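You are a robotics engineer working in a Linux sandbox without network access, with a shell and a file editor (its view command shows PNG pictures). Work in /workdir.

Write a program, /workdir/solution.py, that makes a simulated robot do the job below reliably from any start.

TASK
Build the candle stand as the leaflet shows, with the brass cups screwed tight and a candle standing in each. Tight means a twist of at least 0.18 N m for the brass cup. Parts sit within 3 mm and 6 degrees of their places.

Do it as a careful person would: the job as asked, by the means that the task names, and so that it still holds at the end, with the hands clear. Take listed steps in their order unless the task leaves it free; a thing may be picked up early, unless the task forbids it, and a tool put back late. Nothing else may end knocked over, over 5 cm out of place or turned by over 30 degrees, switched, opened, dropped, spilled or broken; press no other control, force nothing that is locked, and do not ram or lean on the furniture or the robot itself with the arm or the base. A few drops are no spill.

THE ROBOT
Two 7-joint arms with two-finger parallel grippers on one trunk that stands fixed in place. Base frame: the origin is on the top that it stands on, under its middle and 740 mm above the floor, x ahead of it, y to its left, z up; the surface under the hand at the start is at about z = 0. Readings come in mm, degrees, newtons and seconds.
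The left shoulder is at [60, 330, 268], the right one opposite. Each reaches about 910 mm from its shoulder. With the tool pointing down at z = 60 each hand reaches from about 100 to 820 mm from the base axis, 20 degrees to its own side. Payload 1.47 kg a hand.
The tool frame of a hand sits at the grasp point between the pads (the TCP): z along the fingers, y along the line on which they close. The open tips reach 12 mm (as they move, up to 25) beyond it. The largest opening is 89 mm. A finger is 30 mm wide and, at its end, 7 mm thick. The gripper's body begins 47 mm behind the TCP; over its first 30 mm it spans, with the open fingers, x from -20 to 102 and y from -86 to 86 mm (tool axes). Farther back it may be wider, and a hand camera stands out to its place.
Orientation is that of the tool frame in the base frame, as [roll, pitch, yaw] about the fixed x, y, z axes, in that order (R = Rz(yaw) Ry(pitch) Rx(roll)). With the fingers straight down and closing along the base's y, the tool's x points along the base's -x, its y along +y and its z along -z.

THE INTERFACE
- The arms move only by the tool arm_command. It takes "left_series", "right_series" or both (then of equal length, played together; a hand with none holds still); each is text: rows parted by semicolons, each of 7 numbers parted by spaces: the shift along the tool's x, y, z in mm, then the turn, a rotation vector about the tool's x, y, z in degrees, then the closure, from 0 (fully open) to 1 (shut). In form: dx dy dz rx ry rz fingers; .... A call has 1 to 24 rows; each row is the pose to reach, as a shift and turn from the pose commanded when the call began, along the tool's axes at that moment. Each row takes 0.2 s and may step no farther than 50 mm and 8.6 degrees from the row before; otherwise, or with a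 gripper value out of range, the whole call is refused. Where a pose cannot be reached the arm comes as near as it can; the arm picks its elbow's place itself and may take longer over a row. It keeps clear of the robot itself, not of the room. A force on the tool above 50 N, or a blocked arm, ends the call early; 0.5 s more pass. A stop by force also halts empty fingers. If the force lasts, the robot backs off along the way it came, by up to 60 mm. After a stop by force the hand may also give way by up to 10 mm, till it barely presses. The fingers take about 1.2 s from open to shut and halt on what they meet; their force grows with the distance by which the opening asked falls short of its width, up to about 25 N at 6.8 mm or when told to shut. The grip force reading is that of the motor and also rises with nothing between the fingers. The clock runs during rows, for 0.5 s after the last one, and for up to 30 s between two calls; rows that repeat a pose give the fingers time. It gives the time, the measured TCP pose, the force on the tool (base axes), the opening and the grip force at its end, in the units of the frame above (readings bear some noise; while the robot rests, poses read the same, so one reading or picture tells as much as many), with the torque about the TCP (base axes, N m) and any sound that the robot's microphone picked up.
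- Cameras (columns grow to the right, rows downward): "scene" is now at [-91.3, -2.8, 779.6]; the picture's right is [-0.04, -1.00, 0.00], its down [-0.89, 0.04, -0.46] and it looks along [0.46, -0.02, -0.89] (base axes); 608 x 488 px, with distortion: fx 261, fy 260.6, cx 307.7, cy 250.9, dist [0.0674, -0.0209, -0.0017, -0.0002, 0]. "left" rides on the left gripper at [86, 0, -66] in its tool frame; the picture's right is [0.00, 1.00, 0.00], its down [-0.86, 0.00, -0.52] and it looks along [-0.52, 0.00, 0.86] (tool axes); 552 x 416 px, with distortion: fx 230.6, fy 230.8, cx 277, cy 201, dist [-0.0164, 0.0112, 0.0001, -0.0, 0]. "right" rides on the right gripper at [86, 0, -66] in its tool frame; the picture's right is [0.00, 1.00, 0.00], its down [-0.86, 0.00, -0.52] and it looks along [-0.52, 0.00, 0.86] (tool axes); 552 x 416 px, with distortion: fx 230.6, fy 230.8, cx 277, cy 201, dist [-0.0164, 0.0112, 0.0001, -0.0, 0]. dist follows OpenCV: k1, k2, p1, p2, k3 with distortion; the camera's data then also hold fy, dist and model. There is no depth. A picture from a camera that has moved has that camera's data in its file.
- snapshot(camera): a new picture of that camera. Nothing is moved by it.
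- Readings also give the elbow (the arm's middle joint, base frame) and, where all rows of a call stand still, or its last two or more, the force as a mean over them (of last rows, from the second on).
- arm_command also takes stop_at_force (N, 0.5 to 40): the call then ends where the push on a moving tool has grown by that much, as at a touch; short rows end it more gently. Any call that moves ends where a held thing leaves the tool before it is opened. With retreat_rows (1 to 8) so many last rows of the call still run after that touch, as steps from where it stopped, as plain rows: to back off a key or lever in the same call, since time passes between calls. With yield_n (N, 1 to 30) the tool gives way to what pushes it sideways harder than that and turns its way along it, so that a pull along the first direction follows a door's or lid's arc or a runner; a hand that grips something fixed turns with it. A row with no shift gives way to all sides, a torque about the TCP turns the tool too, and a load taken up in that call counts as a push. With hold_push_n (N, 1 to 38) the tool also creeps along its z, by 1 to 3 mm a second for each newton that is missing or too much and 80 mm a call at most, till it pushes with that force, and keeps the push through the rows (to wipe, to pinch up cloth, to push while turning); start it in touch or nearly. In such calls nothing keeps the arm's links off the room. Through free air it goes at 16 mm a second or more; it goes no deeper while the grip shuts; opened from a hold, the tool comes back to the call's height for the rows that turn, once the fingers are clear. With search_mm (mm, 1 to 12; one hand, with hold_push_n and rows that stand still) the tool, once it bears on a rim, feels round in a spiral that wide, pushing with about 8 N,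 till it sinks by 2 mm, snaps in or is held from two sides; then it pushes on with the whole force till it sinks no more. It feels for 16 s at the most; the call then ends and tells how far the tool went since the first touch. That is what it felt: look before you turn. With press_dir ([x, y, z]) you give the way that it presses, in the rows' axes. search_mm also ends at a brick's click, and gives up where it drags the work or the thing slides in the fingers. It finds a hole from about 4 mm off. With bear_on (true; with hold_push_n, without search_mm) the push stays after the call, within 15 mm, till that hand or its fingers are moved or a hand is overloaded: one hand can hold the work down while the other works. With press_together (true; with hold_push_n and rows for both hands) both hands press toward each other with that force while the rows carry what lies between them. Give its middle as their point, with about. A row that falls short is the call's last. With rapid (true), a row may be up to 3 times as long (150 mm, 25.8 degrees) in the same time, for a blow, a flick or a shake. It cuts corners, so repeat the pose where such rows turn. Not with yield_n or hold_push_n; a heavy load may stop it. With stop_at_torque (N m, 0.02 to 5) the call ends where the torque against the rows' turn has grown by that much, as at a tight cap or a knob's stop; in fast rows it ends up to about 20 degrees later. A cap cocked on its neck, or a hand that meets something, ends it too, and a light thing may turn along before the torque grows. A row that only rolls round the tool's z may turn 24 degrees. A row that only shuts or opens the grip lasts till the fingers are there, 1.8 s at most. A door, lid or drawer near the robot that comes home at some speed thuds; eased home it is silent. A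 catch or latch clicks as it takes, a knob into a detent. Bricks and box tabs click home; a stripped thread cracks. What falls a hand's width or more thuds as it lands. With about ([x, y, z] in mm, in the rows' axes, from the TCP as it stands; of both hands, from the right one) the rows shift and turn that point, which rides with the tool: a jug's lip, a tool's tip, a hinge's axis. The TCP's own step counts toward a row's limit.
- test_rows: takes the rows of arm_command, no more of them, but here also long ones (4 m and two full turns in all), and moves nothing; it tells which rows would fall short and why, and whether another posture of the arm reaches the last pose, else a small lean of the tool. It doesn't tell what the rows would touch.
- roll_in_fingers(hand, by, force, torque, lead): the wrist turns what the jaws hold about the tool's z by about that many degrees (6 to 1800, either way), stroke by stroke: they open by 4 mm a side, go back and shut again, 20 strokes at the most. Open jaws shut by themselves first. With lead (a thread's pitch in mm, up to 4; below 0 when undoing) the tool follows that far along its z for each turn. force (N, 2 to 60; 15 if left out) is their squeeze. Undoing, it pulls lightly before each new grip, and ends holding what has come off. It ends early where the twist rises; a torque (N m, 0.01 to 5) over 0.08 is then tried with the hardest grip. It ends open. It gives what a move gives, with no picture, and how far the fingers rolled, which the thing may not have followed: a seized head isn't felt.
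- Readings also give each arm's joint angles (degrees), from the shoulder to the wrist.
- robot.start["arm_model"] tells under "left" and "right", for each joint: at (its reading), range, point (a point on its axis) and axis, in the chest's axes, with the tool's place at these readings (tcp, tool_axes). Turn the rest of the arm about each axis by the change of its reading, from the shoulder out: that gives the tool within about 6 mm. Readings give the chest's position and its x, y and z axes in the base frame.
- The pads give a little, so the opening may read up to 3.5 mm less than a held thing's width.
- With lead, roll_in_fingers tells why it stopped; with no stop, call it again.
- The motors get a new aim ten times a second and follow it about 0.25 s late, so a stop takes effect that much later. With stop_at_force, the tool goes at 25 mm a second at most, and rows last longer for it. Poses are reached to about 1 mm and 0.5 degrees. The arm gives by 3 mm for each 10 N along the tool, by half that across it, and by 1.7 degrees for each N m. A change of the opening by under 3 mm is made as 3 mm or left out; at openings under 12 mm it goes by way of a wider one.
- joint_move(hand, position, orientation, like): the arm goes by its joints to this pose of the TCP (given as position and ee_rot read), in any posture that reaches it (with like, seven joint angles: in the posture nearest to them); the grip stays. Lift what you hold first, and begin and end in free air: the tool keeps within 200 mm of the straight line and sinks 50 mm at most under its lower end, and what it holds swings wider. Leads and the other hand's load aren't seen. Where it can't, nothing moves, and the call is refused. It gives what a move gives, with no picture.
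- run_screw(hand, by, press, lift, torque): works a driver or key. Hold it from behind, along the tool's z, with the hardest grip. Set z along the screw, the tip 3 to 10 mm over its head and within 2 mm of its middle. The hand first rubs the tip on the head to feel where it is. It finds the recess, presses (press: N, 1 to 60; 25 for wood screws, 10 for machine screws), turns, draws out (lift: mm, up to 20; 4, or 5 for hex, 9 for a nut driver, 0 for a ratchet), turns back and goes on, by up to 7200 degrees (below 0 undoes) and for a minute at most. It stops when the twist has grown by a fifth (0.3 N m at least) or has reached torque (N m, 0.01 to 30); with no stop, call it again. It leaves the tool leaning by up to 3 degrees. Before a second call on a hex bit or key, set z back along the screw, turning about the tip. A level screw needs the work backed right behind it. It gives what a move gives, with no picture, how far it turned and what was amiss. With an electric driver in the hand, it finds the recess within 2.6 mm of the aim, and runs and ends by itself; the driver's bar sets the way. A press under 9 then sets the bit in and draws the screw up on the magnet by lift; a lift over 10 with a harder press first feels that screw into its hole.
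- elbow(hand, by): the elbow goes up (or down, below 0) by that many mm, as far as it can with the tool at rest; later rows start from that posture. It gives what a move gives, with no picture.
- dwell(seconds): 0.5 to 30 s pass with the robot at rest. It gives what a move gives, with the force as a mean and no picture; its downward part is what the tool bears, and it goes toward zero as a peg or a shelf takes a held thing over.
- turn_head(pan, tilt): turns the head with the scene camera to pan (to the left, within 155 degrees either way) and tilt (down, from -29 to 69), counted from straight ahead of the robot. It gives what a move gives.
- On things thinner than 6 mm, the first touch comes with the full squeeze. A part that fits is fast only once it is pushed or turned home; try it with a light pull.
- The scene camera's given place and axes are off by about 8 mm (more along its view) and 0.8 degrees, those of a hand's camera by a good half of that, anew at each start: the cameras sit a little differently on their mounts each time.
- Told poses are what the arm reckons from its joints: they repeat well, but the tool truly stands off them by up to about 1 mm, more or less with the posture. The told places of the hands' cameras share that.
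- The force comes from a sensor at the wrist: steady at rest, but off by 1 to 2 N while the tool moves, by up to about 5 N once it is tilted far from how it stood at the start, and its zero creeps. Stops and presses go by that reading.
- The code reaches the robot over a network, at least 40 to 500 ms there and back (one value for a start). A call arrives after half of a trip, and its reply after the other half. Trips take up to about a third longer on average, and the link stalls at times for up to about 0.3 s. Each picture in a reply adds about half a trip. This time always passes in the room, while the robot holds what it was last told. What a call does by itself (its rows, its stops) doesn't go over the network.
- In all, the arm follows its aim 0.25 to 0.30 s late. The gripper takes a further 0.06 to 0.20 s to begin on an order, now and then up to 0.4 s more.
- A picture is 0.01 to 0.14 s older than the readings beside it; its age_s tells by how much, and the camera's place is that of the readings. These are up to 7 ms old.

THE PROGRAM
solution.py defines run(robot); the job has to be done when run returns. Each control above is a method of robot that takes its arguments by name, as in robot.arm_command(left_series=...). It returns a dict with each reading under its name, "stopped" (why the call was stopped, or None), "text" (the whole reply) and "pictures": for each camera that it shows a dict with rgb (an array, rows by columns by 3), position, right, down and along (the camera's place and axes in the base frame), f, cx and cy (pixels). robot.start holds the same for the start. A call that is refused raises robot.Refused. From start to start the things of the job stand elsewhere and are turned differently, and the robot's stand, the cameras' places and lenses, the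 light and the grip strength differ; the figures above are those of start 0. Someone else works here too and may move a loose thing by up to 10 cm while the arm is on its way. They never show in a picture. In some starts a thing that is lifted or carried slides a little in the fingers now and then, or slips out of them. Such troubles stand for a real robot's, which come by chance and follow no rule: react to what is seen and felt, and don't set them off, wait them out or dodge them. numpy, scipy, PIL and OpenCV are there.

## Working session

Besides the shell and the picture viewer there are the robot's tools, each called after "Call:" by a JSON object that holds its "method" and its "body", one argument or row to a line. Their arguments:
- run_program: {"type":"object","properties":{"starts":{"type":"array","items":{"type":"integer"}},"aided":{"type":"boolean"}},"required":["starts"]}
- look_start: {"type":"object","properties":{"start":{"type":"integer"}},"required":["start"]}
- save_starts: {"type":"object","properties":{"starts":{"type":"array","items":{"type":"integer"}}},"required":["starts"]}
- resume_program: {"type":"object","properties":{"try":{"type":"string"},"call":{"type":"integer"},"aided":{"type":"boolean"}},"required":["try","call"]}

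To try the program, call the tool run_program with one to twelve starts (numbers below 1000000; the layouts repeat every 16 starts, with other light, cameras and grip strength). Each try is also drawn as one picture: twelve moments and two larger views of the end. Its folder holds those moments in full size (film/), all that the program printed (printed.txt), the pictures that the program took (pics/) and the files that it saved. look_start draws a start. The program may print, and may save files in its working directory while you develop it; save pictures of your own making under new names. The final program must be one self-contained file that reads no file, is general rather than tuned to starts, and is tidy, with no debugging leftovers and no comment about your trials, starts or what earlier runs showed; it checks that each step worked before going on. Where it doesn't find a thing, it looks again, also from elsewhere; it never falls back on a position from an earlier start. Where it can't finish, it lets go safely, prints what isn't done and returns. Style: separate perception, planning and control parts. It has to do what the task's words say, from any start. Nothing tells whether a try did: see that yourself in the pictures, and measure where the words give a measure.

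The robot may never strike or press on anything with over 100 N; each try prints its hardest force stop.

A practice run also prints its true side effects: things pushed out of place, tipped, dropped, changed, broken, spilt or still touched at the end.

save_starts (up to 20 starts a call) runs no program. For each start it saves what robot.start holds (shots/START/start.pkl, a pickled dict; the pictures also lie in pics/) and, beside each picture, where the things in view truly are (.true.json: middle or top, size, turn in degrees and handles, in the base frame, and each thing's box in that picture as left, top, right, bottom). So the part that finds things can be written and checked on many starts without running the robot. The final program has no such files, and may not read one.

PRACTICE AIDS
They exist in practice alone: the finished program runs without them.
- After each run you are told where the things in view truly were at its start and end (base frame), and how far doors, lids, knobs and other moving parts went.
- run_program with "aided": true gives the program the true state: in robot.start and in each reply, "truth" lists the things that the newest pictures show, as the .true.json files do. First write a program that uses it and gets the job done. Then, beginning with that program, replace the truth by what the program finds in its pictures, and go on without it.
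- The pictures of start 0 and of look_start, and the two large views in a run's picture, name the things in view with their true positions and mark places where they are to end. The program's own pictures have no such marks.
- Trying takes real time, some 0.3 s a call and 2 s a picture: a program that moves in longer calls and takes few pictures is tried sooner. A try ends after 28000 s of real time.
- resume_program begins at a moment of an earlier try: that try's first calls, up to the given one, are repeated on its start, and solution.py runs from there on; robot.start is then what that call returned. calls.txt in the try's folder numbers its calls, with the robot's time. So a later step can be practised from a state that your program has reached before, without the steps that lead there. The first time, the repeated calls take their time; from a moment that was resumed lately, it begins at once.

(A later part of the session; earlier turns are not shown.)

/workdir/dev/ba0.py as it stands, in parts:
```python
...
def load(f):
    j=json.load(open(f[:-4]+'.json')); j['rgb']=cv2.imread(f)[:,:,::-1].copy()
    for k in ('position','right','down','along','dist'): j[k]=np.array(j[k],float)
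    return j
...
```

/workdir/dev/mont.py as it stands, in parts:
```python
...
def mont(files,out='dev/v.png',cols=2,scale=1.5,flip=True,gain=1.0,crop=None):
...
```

```bash
cd /workdir; cat dev/ba0.py dev/ov0.py dev/mont.py dev/truth.py; python3 dev/truth.py 0 1
```

```text
import numpy as np, cv2, json, glob, sys, itertools, time
from scipy.spatial.transform import Rotation as Rot
from scipy.optimize import least_squares
np.set_printoptions(precision=2,suppress=True,linewidth=200)
def load(f):
    j=json.load(open(f[:-4]+'.json')); j['rgb']=cv2.imread(f)[:,:,::-1].copy()
    for k in ('position','right','down','along','dist'): j[k]=np.array(j[k],float)
    return j
def camR(c):
    u,_,vt=np.linalg.svd(np.stack([c['right'],c['down'],c['along']],1)); return u@vt
def K(c): return np.array([[c['f'],0,c['cx']],[0,c['fy'],c['cy']],[0,0,1]])
def norm(c,uv): return cv2.undistortPoints(np.asarray(uv,float).reshape(-1,1,2),K(c),c['dist']).reshape(-1,2)
def feats(c,up=2):
    g=cv2.cvtColor(c['rgb'],cv2.COLOR_RGB2GRAY)
    g=cv2.resize(g,None,fx=up,fy=up,interpolation=cv2.INTER_CUBIC)
    g=np.clip(g*(120./np.median(g)),0,255).astype(np.uint8)
    m=np.full(g.shape,255,np.uint8); m[365*up:]=0
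    cv2.fillPoly(m,[np.array([[140,215],[215,215],[215,416],[0,416],[0,345]])*up,np.array([[412,215],[337,215],[337,416],[552,416],[552,345]])*up],0)
    k,d=cv2.SIFT_create(1500,contrastThreshold=0.02,enable_precise_upscale=True).detectAndCompute(g,m)
    uv=(np.array([p.pt for p in k])+0.5)/up-0.5
    return np.c_[norm(c,uv),np.ones(len(uv))],d
def matches(cs):
    F=[feats(c) for c in cs]; M=[]
    bf=cv2.BFMatcher()
    for i,j in itertools.combinations(range(len(cs)),2):
        m=[(a.queryIdx,a.trainIdx) for a,b in bf.knnMatch(F[i][1],F[j][1],k=2) if a.distance<0.7*b.distance]
        if len(m)>8:
            m=np.array(m); M.append((i,j,F[i][0][m[:,0]],F[j][0][m[:,1]]))
    return M
def ba(cs,M,sp=0.3,sr=0.05,verbose=True):
    Rs=[camR(c) for c in cs]; n=len(cs)
    def poses(x):
        dR=Rot.from_rotvec(np.radians(x[3:6])).as_matrix()
        e=x[6:].reshape(n,6)
        return [(c['position']+R@x[:3]+e[k,:3],Rot.from_rotvec(np.radians(e[k,3:])).as_matrix()@R@dR) for k,(c,R) in enumerate(zip(cs,Rs))]
    def epi(x):
        P=poses(x); out=[]
        for i,j,a,b in M:
            t=P[j][0]-P[i][0]; A=a@P[i][1].T; B=b@P[j][1].T
            nA=np.cross(t,A); nB=np.cross(t,B)
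            out.append(230*(nA*B).sum(1)/np.sqrt(((nA@P[j][1])[:,:2]**2).sum(1)+((nB@P[i][1])[:,:2]**2).sum(1)))
        return np.concatenate(out)
    x=np.zeros(6+6*n)
    for sc in (3,1,0.4):
        def res(x):
            r=epi(x)/sc; r=np.sign(r)*np.sqrt(np.log1p(r*r))*sc/0.5
            e=x[6:].reshape(n,6)
            return np.r_[r,x[:3]/5,x[3:6]/1,(e[:,:3]/sp).ravel(),(e[:,3:]/sr).ravel()]
        s=least_squares(res,x,method='lm',max_nfev=15*len(x)); x=s.x
    r=epi(x)
    if verbose:
        print('he',x[:6],'sd',np.sqrt(np.diag(np.linalg.inv(s.jac.T@s.jac)))[:6],'med',np.median(abs(r)),len(r)); print(x[6:].reshape(n,6))
    return x,poses(x)
if __name__=='__main__':
    for h,ids in (('right',(2,4,7,9,11,14,16,18,20,23,25,27)),('left',(58,61,63,65,68,70,72,75,77,79,82,84))):
        cs=[load(f'runs/003_start0/pics/{i:03d}_{h}.png') for i in ids]
        t=time.time(); M=matches(cs); print(time.time()-t,[(i,j,len(a)) for i,j,a,b in M][:20])
        ba(cs,M); print(time.time()-t)
import sys; sys.path.insert(0,'dev')
from ba0 import *
HE={'right':np.array([-1.2,5.18,1.51,0.13,0.41,-0.33]),'left':np.array([-7.01,0.85,-2.28,-0.2,0.2,0.05])}
def cam(run,n,HE=HE):
    f=glob.glob(f'runs/{run}_*/pics/{n:03d}_*.png')[0]; c=load(f); h=f.split('_')[-1][:-4]
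    R=camR(c); x=HE[h]; c['p']=c['position']+R@x[:3]; c['R']=R@Rot.from_rotvec(np.radians(x[3:])).as_matrix(); return c
def proj(c,P):
    X=(np.asarray(P,float).reshape(-1,3)-c['p'])@c['R']
    return cv2.projectPoints(X,np.zeros(3),np.zeros(3),K(c),c['dist'])[0].reshape(-1,2)
def rect(c,centre,half=(30,25),s=14,gain=1.5):
    """resample on the vertical plane through centre that faces the camera"""
    d=np.array(centre,float)-c['p']; d[2]=0; d/=np.linalg.norm(d); r=np.array([d[1],-d[0],0])
    a=np.arange(-half[0]*s,half[0]*s)/s; b=np.arange(half[1]*s,-half[1]*s,-1)/s
    A,B=np.meshgrid(a,b); P=np.array(centre)+A[...,None]*r+B[...,None]*np.array([0,0,1.])
    uv=proj(c,P).reshape(A.shape+(2,)).astype(np.float32)
    im=cv2.remap(c['rgb'],uv[...,0],uv[...,1],cv2.INTER_CUBIC)[:,:,::-1]
    im=np.clip(im*gain,0,255).astype(np.uint8).copy()
    for k in range(-half[0]//5*5,half[0],5):
        x=int((k+half[0])*s); im[::4,x if x>=0 else 0]=(255,255,255); cv2.putText(im,str(k),(x+2,12),0,0.4,(0,255,255))
    for z in range(int(centre[2]-half[1])//5*5+5,int(centre[2]+half[1]),5):
        y=int((centre[2]+half[1]-z)*s); im[y,::4]=(255,255,255); cv2.putText(im,str(z),(2,y-2),0,0.4,(0,255,255))
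    return im
if __name__=='__main__':
    a=rect(cam('003',96),(513,184,27)); b=rect(cam('003',103),(279,242,19)); 
    c=rect(cam('003',96),(441,206,26)); d=rect(cam('003',40),(508,-259,105))
    cv2.imwrite('dev/v.png',np.vstack([np.hstack([a,b]),np.hstack([c,d])]))
import cv2, numpy as np, sys, glob
def mont(files,out='dev/v.png',cols=2,scale=1.5,flip=True,gain=1.0,crop=None):
    ims=[]
    for f in files:
        im=cv2.imread(f)
        if crop: im=im[crop[1]:crop[3],crop[0]:crop[2]]
        if flip and 'scene' not in f and 'film' not in f: im=im[::-1,::-1]
        im=cv2.resize(im,None,fx=scale,fy=scale,interpolation=cv2.INTER_CUBIC)
        im=np.clip(im*gain,0,255).astype(np.uint8)
        cv2.putText(im,f.split('/')[-1][:-4],(5,15),0,0.5,(0,255,255),1)
        ims.append(im)
    H=max(i.shape[0] for i in ims);W=max(i.shape[1] for i in ims)
    ims=[cv2.copyMakeBorder(i,0,H-i.shape[0],0,W-i.shape[1],0) for i in ims]
    while len(ims)%cols: ims.append(np.zeros_like(ims[0]))
    cv2.imwrite(out,np.vstack([np.hstack(ims[k:k+cols]) for k in range(0,len(ims),cols)]))
if __name__=='__main__':
    run=glob.glob(f'/workdir/runs/{sys.argv[1]}_*')[0]
    cols=int(sys.argv[2]); scale=float(sys.argv[3])
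    mont([glob.glob(f'{run}/pics/{int(n):03d}_*.png')[0] for n in sys.argv[4:]],cols=cols,scale=scale,gain=1.4)
import json,sys,pickle
def things(s):
    out={}
    for cam in ('scene','right','left'):
        for t in json.load(open(f'/workdir/shots/{s}/pics/000_{cam}.true.json'))['things']:
            out[(t['name'],tuple(t['centre']))]=t
    return sorted(out.values(),key=lambda t:t['name'])
if __name__=='__main__':
  for s in map(int,sys.argv[1:]):
    d=pickle.load(open(f'/workdir/shots/{s}/start.pkl','rb'))
    print('== start',s,'L',d['left_position'],d['left_ee_rot'],'R',d['right_position'],d['right_ee_rot'])
    T=things(s)
    for n in sorted(set(t['name'] for t in T)):
        print('  ',n[-10:], ' | '.join(f"{t['centre'][0]:.0f},{t['centre'][1]:.0f},{t['centre'][2]:.0f}"+(f" T{t['tilt']}" if t['tilt'] else '')+(f" y{t['yaw']:.0f} {t['size']}" if 'stand' in n else '') for t in T if t['name']==n))
== start 0 L [267.3, 672.5, 333.8] [-179.9, 0.0, 180.0] R [462.2, -23.1, 294.5] [-180.0, 0.0, 179.9]
   brass cup 423,137,27 | 485,97,27 | 513,184,27
   stand base 306,33,83 y-91 [300.0, 85.0, 147.0]
   work board 391,33,15 y-91 [900.0, 350.0, 29.0]
   grey disc 204,-231,16 T24 | 279,242,19
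   pine knob 441,206,26 | 375,378,26 | 163,-64,17
   red candle 509,-199,68 | 508,-259,68 | 508,-319,68
   white ball 445,-123,27 | 375,-365,27 | 112,86,19 T38
== start 1 L [413.0, 333.2, 360.4] [179.9, -0.1, 179.8] R [385.9, -66.9, 319.1] [-180.0, 0.0, 179.9]
   brass cup 374,80,27 | 419,192,27 | 433,-26,27
   stand base 139,16,81 T5 y-107 [300.0, 85.0, 147.0]
   work board 337,-24,15 y-90 [900.0, 350.0, 29.0]
   grey disc 243,-316,19 | 223,361,19
   pine knob 336,-111,26 | 352,239,26 | -22,102,17
   red candle 457,-254,68 | 457,-314,68 | 457,-374,68
   white ball 431,-128,27 | 393,-270,27 | 269,-93,27
```

View /workdir/start0/pics/000_scene.png

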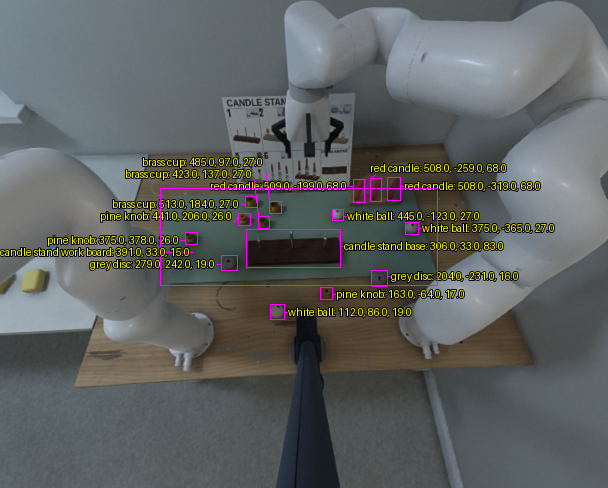

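```bash
cd /workdir; python3 dev/truth.py 2 3 4 5 6 7 8 9 10 11 12 13 14 15; ls runs/006_start1/pics | head -50; python3 - <<'E'
import pickle
L=pickle.load(open('runs/006_start1/log.pkl','rb'))
print(len(L)); print(L[0][1]); print(L[1][1]); print(L[1][2][:3], L[1][3:])
E
```

```text
== start 2 L [380.7, 93.0, 337.7] [-180.0, 0.0, -179.9] R [342.1, -190.6, 365.9] [180.0, 0.2, -179.9]
   brass cup 504,-256,27 | 510,63,27 | 434,-59,27
   stand base 302,-74,83 y-90 [300.0, 85.0, 147.0]
   work board 387,-74,15 y-90 [900.0, 350.0, 29.0]
   grey disc 200,-61,15 T20 | 304,304,19
   pine knob 396,72,26 | 376,189,26 | 248,158,26
   red candle 507,-304,68 | 507,-364,68 | 507,-424,68
   white ball 543,-94,27 | 352,-410,27 | 95,-244,18
== start 3 L [439.9, 143.3, 283.7] [-180.0, 0.0, 180.0] R [372.8, -120.4, 335.0] [180.0, 0.0, -180.0]
   brass cup 487,115,27 | 377,-212,27 | 507,-84,27
   stand base 305,-105,83 y-7 [300.0, 85.0, 147.0]
   work board 387,-24,15 y-90 [900.0, 350.0, 29.0]
   grey disc 205,-354,17 T29 | 204,47,16 T25
   pine knob 349,187,26 | 375,292,26 | 100,43,17
   red candle 507,-254,68 | 507,-314,68 | 507,-374,68
   white ball 473,-203,27 | 419,-403,27 | 303,-370,27
== start 4 L [456.1, 77.7, 275.1] [180.0, 0.0, -179.9] R [410.8, -300.1, 365.6] [-180.0, 0.0, -179.9]
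   brass cup 499,-108,27 | 439,-45,27 | 549,-246,27
   stand base 302,-124,83 y-90 [300.0, 85.0, 147.0]
   work board 387,-124,15 y-90 [900.0, 350.0, 29.0]
   grey disc 120,-132,10 | 241,252,19
   pine knob 473,27,26 | 483,142,26 | 196,-92,20 T27
   red candle 507,-354,68 | 507,-414,68 | 507,-474,68
   white ball 433,-261,27 | 440,-396,27 | 305,-519,27
== start 5 L [419.2, 195.6, 268.6] [-180.0, 0.0, 180.0] R [441.7, -138.8, 291.5] [-179.9, 0.0, -180.0]
   brass cup 526,-170,27 | 482,50,27 | 530,-18,27
   stand base 238,-5,83 y112 [300.0, 85.0, 147.0]
   work board 387,-24,15 y-90 [900.0, 350.0, 29.0]
   grey disc 249,-292,19 | 144,210,10
   pine knob 463,176,26 | 419,277,26 | 199,319,21 T39
   red candle 507,-254,68 | 507,-314,68 | 507,-374,68
   white ball 458,-23,27 | 552,-458,27 | 263,-417,27
== start 6 L [450.9, 286.4, 263.7] [-180.0, 0.0, 180.0] R [450.3, -107.3, 272.5] [180.0, 0.0, 180.0]
   brass cup 416,140,27 | 393,-219,27 | 525,-152,27
   stand base 194,23,81 T4 y66 [300.0, 85.0, 147.0]
   work board 392,-20,15 y-90 [900.0, 350.0, 29.0]
   grey disc 273,-359,19 | 300,330,19
   pine knob 472,65,26 | 420,270,26 | 223,268,26
   red candle 514,-249,68 | 514,-309,68 | 515,-369,68
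   white ball 536,-90,27 | 476,-448,27 | 142,-198,18
== start 7 L [432.9, 472.8, 256.1] [180.0, 0.0, 180.0] R [462.4, 17.8, 310.0] [180.0, 0.0, -180.0]
   brass cup 371,251,27 | 365,-36,27 | 447,94,27
   stand base 252,76,83 y-90 [300.0, 85.0, 147.0]
   nd leaflet 624,95,133 y-90 [420.0, 193.0, 265.0]
   grey disc 103,22,10 | 250,337,19
   pine knob 425,155,26 | 374,396,26 | 113,180,17
   red candle 457,-154,68 | 457,-214,68 | 457,-274,68
   white ball 447,-93,27 | 402,-207,27 | 62,-146,18
== start 8 L [380.9, 90.5, 303.0] [-180.0, 0.0, 180.0] R [358.2, -158.0, 353.4] [-180.0, 0.0, 179.9]
   brass cup 500,-205,27 | 381,49,27 | 414,-137,27
   stand base 252,-74,83 y-90 [300.0, 85.0, 147.0]
   work board 337,-74,15 y-90 [900.0, 350.0, 29.0]
   grey disc 150,-47,15 T20 | 173,268,19
   pine knob 475,91,26 | 328,189,26 | 183,124,26
   red candle 457,-304,68 | 457,-364,68 | 457,-424,68
   white ball 422,-62,27 | 480,-495,27 | 199,-418,27
== start 9 L [463.4, 242.1, 320.2] [180.0, 0.0, -180.0] R [443.9, -132.3, 274.5] [180.0, 0.0, 179.9]
   brass cup 484,-53,27 | 440,40,27 | 442,-173,27
   stand base 167,-23,83 y110 [300.0, 85.0, 147.0]
   nd leaflet 632,-24,133 y-90 [420.0, 193.0, 265.0]
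   work board 335,-44,15 y-90 [900.0, 350.0, 29.0]
   grey disc 232,-450,19 | 195,290,19
   pine knob 324,-20,26 | 306,312,26 | 43,233,17
   red candle 454,-275,68 | 454,-335,68 | 453,-395,68
   white ball 337,-229,27 | 600,-303,19 T80
== start 10 L [383.2, 259.5, 332.4] [-180.0, 0.0, -179.9] R [384.1, -75.8, 330.0] [180.0, 0.0, -179.9]
   brass cup 489,17,27 | 509,149,27 | 519,-97,27
   stand base 194,25,82 T3 y138 [300.0, 85.0, 147.0]
   work board 387,-24,15 y-90 [900.0, 350.0, 29.0]
   grey disc 300,-378,19 | 93,211,10
   pine knob 429,17,26 | 497,221,26 | 264,347,26
   red candle 507,-254,68 | 507,-314,68 | 507,-374,68
   white ball 404,-93,27 | 427,-322,27 | 152,-178,18
== start 11 L [380.5, 90.1, 321.9] [-179.9, 0.0, -180.0] R [420.5, -192.8, 285.3] [-180.0, 0.2, -179.9]
   brass cup 406,108,27 | 546,55,27 | 526,-167,27
   stand base 324,-166,83 y79 [300.0, 85.0, 147.0]
   work board 387,-24,15 y-90 [900.0, 350.0, 29.0]
   grey disc 131,-137,10 | 161,28,10
   pine knob 457,35,26 | 429,201,26 | 82,119,17
   red candle 507,-254,68 | 507,-314,68 | 507,-374,68
   white ball 475,-90,27 | 419,-371,27 | 176,-340,19 T100
== start 12 L [406.6, 390.2, 340.2] [-180.0, 0.0, -180.0] R [450.4, -107.2, 267.7] [180.0, 0.0, 180.0]
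   brass cup 421,-65,27 | 473,165,27 | 491,8,27
   stand base 268,49,83 y70 [300.0, 85.0, 147.0]
   work board 391,33,15 y-90 [900.0, 350.0, 29.0]
   grey disc 265,-305,19 | 227,411,19
   pine knob 406,212,26 | 422,327,26 | 151,251,17
   red candle 512,-196,68 | 512,-256,68 | 513,-316,68
   white ball 502,-103,27 | 406,-222,27 | 88,-51,18
== start 13 L [370.4, 129.7, 335.7] [180.0, -0.1, -179.9] R [358.5, -157.5, 324.4] [-180.0, 0.0, -180.0]
   brass cup 450,-131,27 | 541,-107,27 | 535,72,27
   stand base 238,-37,83 y66 [300.0, 85.0, 147.0]
   work board 389,-24,15 y-90 [900.0, 350.0, 29.0]
   grey disc 223,-398,19 | 55,85,10
   pine knob 497,8,26 | 340,355,26 | 255,256,26
   red candle 509,-254,68 | 510,-314,68 | 510,-374,68
   white ball 381,-44,27 | 359,-337,27 | 297,-422,27
== start 14 L [397.9, 236.3, 364.9] [180.0, 0.1, 180.0] R [380.5, -91.2, 337.3] [180.0, 0.0, -180.0]
   brass cup 494,-4,27 | 537,-70,27 | 397,-48,27
   stand base 177,-32,79 T7 y-90 [300.0, 85.0, 147.0]
   work board 391,-28,15 y-90 [900.0, 350.0, 29.0]
   grey disc 307,-19,19 | 327,170,19
   pine knob 535,120,26 | 400,307,26 | 88,119,17
   red candle 509,-259,68 | 508,-319,68 | 508,-379,68
   white ball 354,-127,27 | 435,-348,27 | 334,68,27
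== start 15 L [447.9, 296.0, 353.3] [180.0, -0.1, -179.9] R [368.5, -132.2, 331.9] [-180.0, 0.0, -179.9]
   brass cup 496,50,27 | 397,12,27 | 444,-56,27
   stand base 316,-26,83 y-90 [300.0, 85.0, 147.0]
   work board 387,-24,15 y-90 [900.0, 350.0, 29.0]
   grey disc 218,-339,19 | 313,195,19
   pine knob 513,-100,26 | 368,317,26 | 154,220,17
   red candle 507,-254,68 | 507,-314,68 | 507,-374,68
   white ball 475,-189,27 | 561,-419,27 | 130,-87,18
000_left.json
000_left.png
000_right.json
000_right.png
000_scene.json
000_scene.png
004_scene.json
004_scene.png
006_right.json
006_right.png
008_right.json
008_right.png
011_right.json
011_right.png
013_right.json
013_right.png
015_right.json
015_right.png
018_right.json
018_right.png
021_right.json
021_right.png
025_right.json
025_right.png
030_left.json
030_left.png
032_left.json
032_left.png
034_left.json
034_left.png
037_left.json
037_left.png
039_left.json
039_left.png
042_left.json
042_left.png
046_left.json
046_left.png
049_left.json
049_left.png
17
{'position': array([-9.840e+01,  4.000e-01,  7.737e+02]), 'right': array([ 0.0067, -1.    ,  0.    ]), 'down': array([-0.9237, -0.0062, -0.383 ]), 'along': array([ 0.383 ,  0.0026, -0.9237]), 'f': 234.4, 'cx': 307.7, 'cy': 250.9, 'fy': 234.0, 'dist': array([ 0.0674, -0.0209, -0.0017, -0.0002,  0.    ]), 'model': 'radial', 'age_s': 0.119}
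{'position': array([ 555.5, -331.1,  386.6]), 'right': array([ 6.0e-04, -1.0e+00,  1.1e-03]), 'down': array([-8.557e-01,  1.000e-04,  5.176e-01]), 'along': array([-0.5176, -0.0012, -0.8557]), 'f': 230.6, 'cx': 277.0, 'cy': 201.0, 'fy': 230.8, 'dist': array([-0.0164,  0.0112,  0.0001, -0.    ,  0.    ]), 'model': 'radial', 'age_s': 0.121}
[{'name': 'candle stand base', 'centre': [139.0, 16.0, 81.0], 'size': [300.0, 85.0, 147.0], 'yaw': -107.0, 'tilt': 5, 'foot_top_z': [0.0, 162.0]}, {'name': 'pine knob', 'centre': [336.0, -111.0, 26.0], 'size': [37.0, 35.0, 34.0], 'yaw': 5.0, 'tilt': 0, 'foot_top_z': [9.0, 43.0]}, {'name': 'white ball', 'centre': [431.0, -128.0, 27.0], 'size': [40.0, 38.0, 36.0], 'yaw': 12.0, 'tilt': 0, 'foot_top_z': [9.0, 45.0]}] ([469.1, -331.3, 320.0], [180.0, 0.0, 0.0], 88.8)
```

```bash
cd /workdir; python3 - <<'E'
import sys; sys.path.insert(0,'dev')
from mont import *
fs=sorted(glob.glob('runs/006_start1/pics/*.png'))[3:]
mont([f for f in fs if 'right' in f],cols=3,scale=1.0,gain=1.2)
mont([sorted(glob.glob(f'runs/006_start{s}/pics/*scene.png'))[1] for s in (0,1,2,3,5,7,8,9,11,12,13,15)],cols=3,scale=1.4,crop=(110,110,510,370),out='dev/v2.png')
E
```

```text
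(no output)
```

View /workdir/dev/v.png

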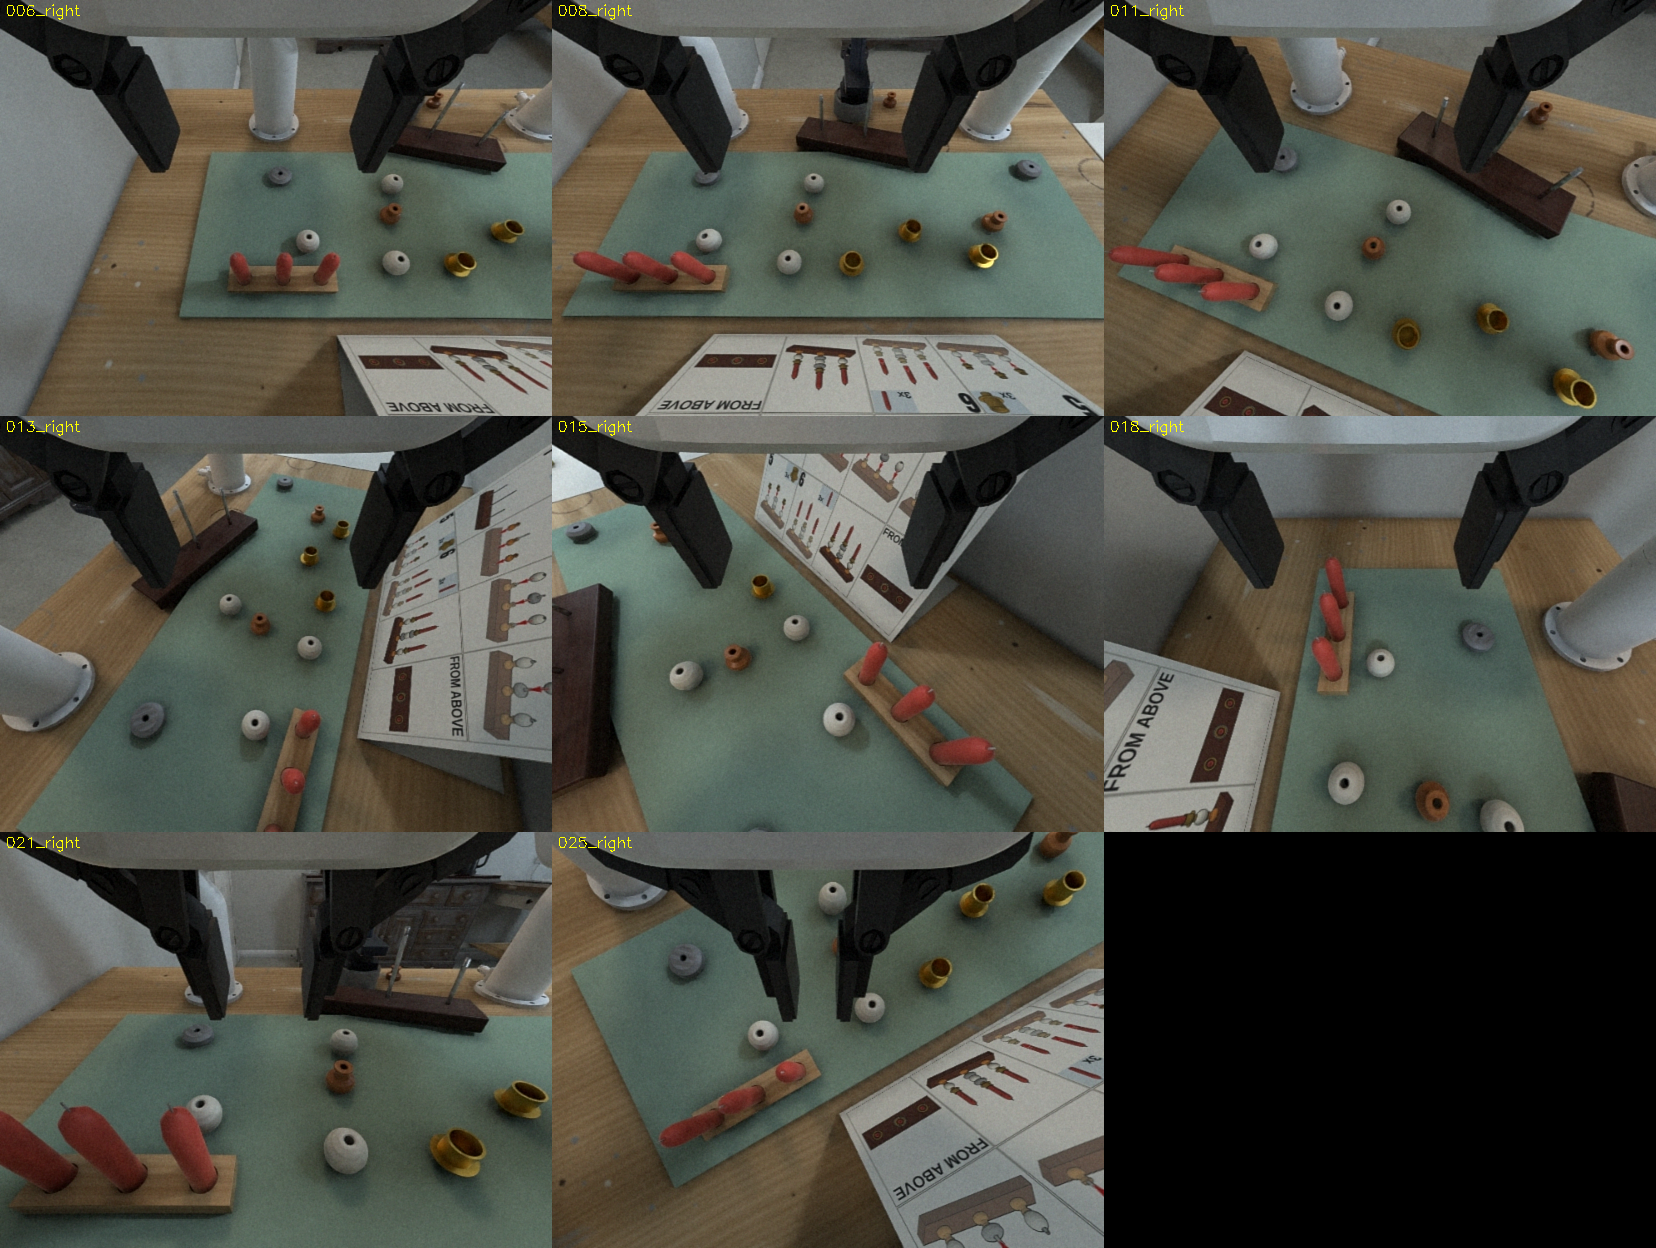

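View /workdir/dev/v2.png

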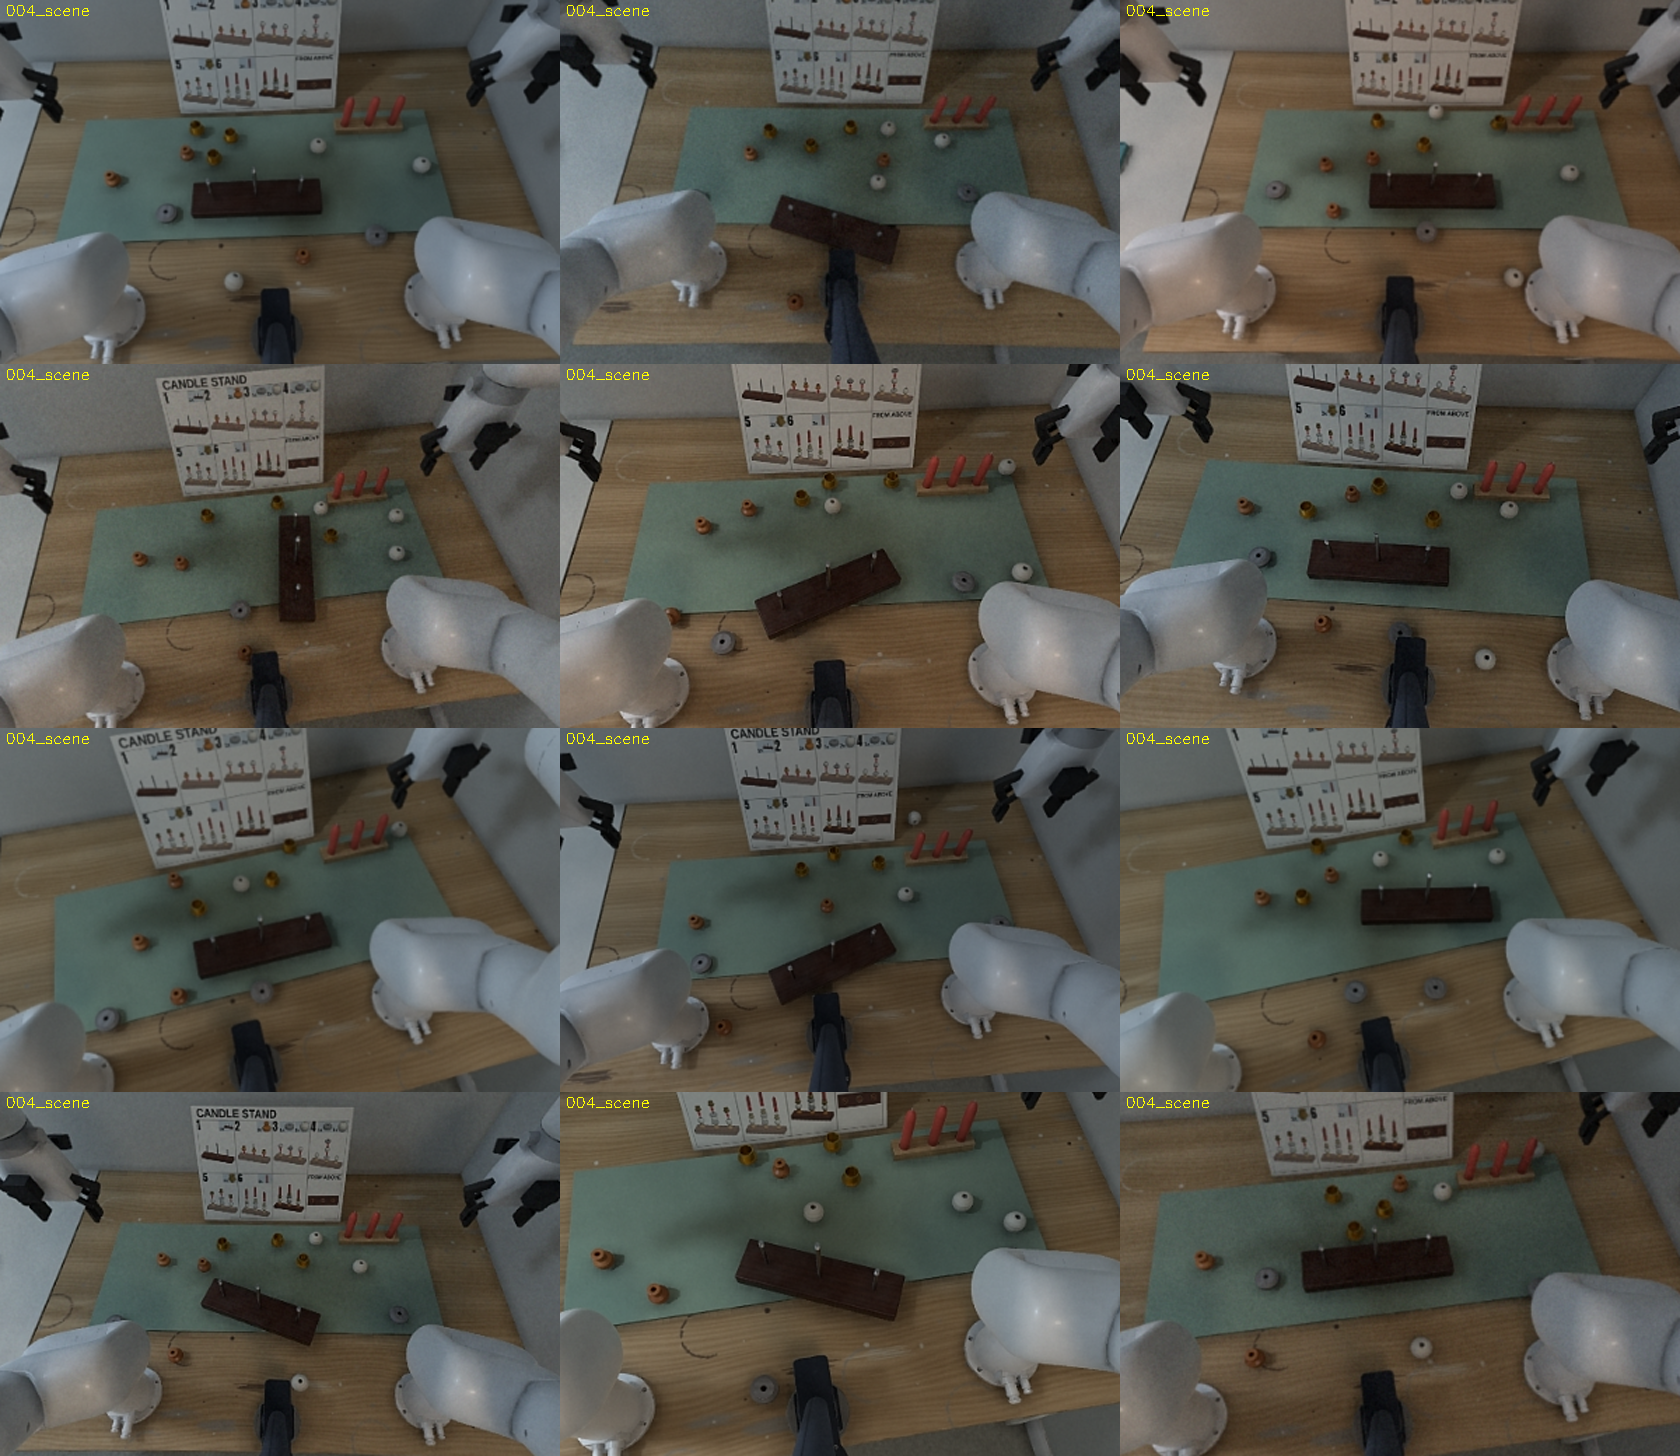

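```bash
cd /workdir; ls runs/004_start0/pics/*.png | xargs -n1 basename | tr '\n' ' '; python3 - <<'E'
import sys; sys.path.insert(0,'dev')
from mont import *
g=lambda r,n: glob.glob(f'runs/{r}/pics/{n:03d}_*.png')[0]
mont([g('006_start0',n) for n in (57,59,62,64,68,71,74)],cols=3,scale=1.15,gain=1.3)
fs=sorted(glob.glob('runs/004_start0/pics/*.png'))[3:]
mont(fs[:16],cols=4,scale=0.85,gain=1.4,out='dev/v2.png')
E
```

```text
000_left.png 000_right.png 000_scene.png 004_left.png 006_left.png 009_left.png 011_left.png 013_left.png 016_left.png 038_left.png 040_left.png 044_left.png 048_right.png 050_right.png 052_right.png 055_right.png 057_right.png 060_right.png 078_right.png 080_right.png 084_right.png 087_left.png 090_left.png 092_left.png 094_left.png 096_left.png 100_left.png 102_left.png 105_left.png 108_left.png 
```

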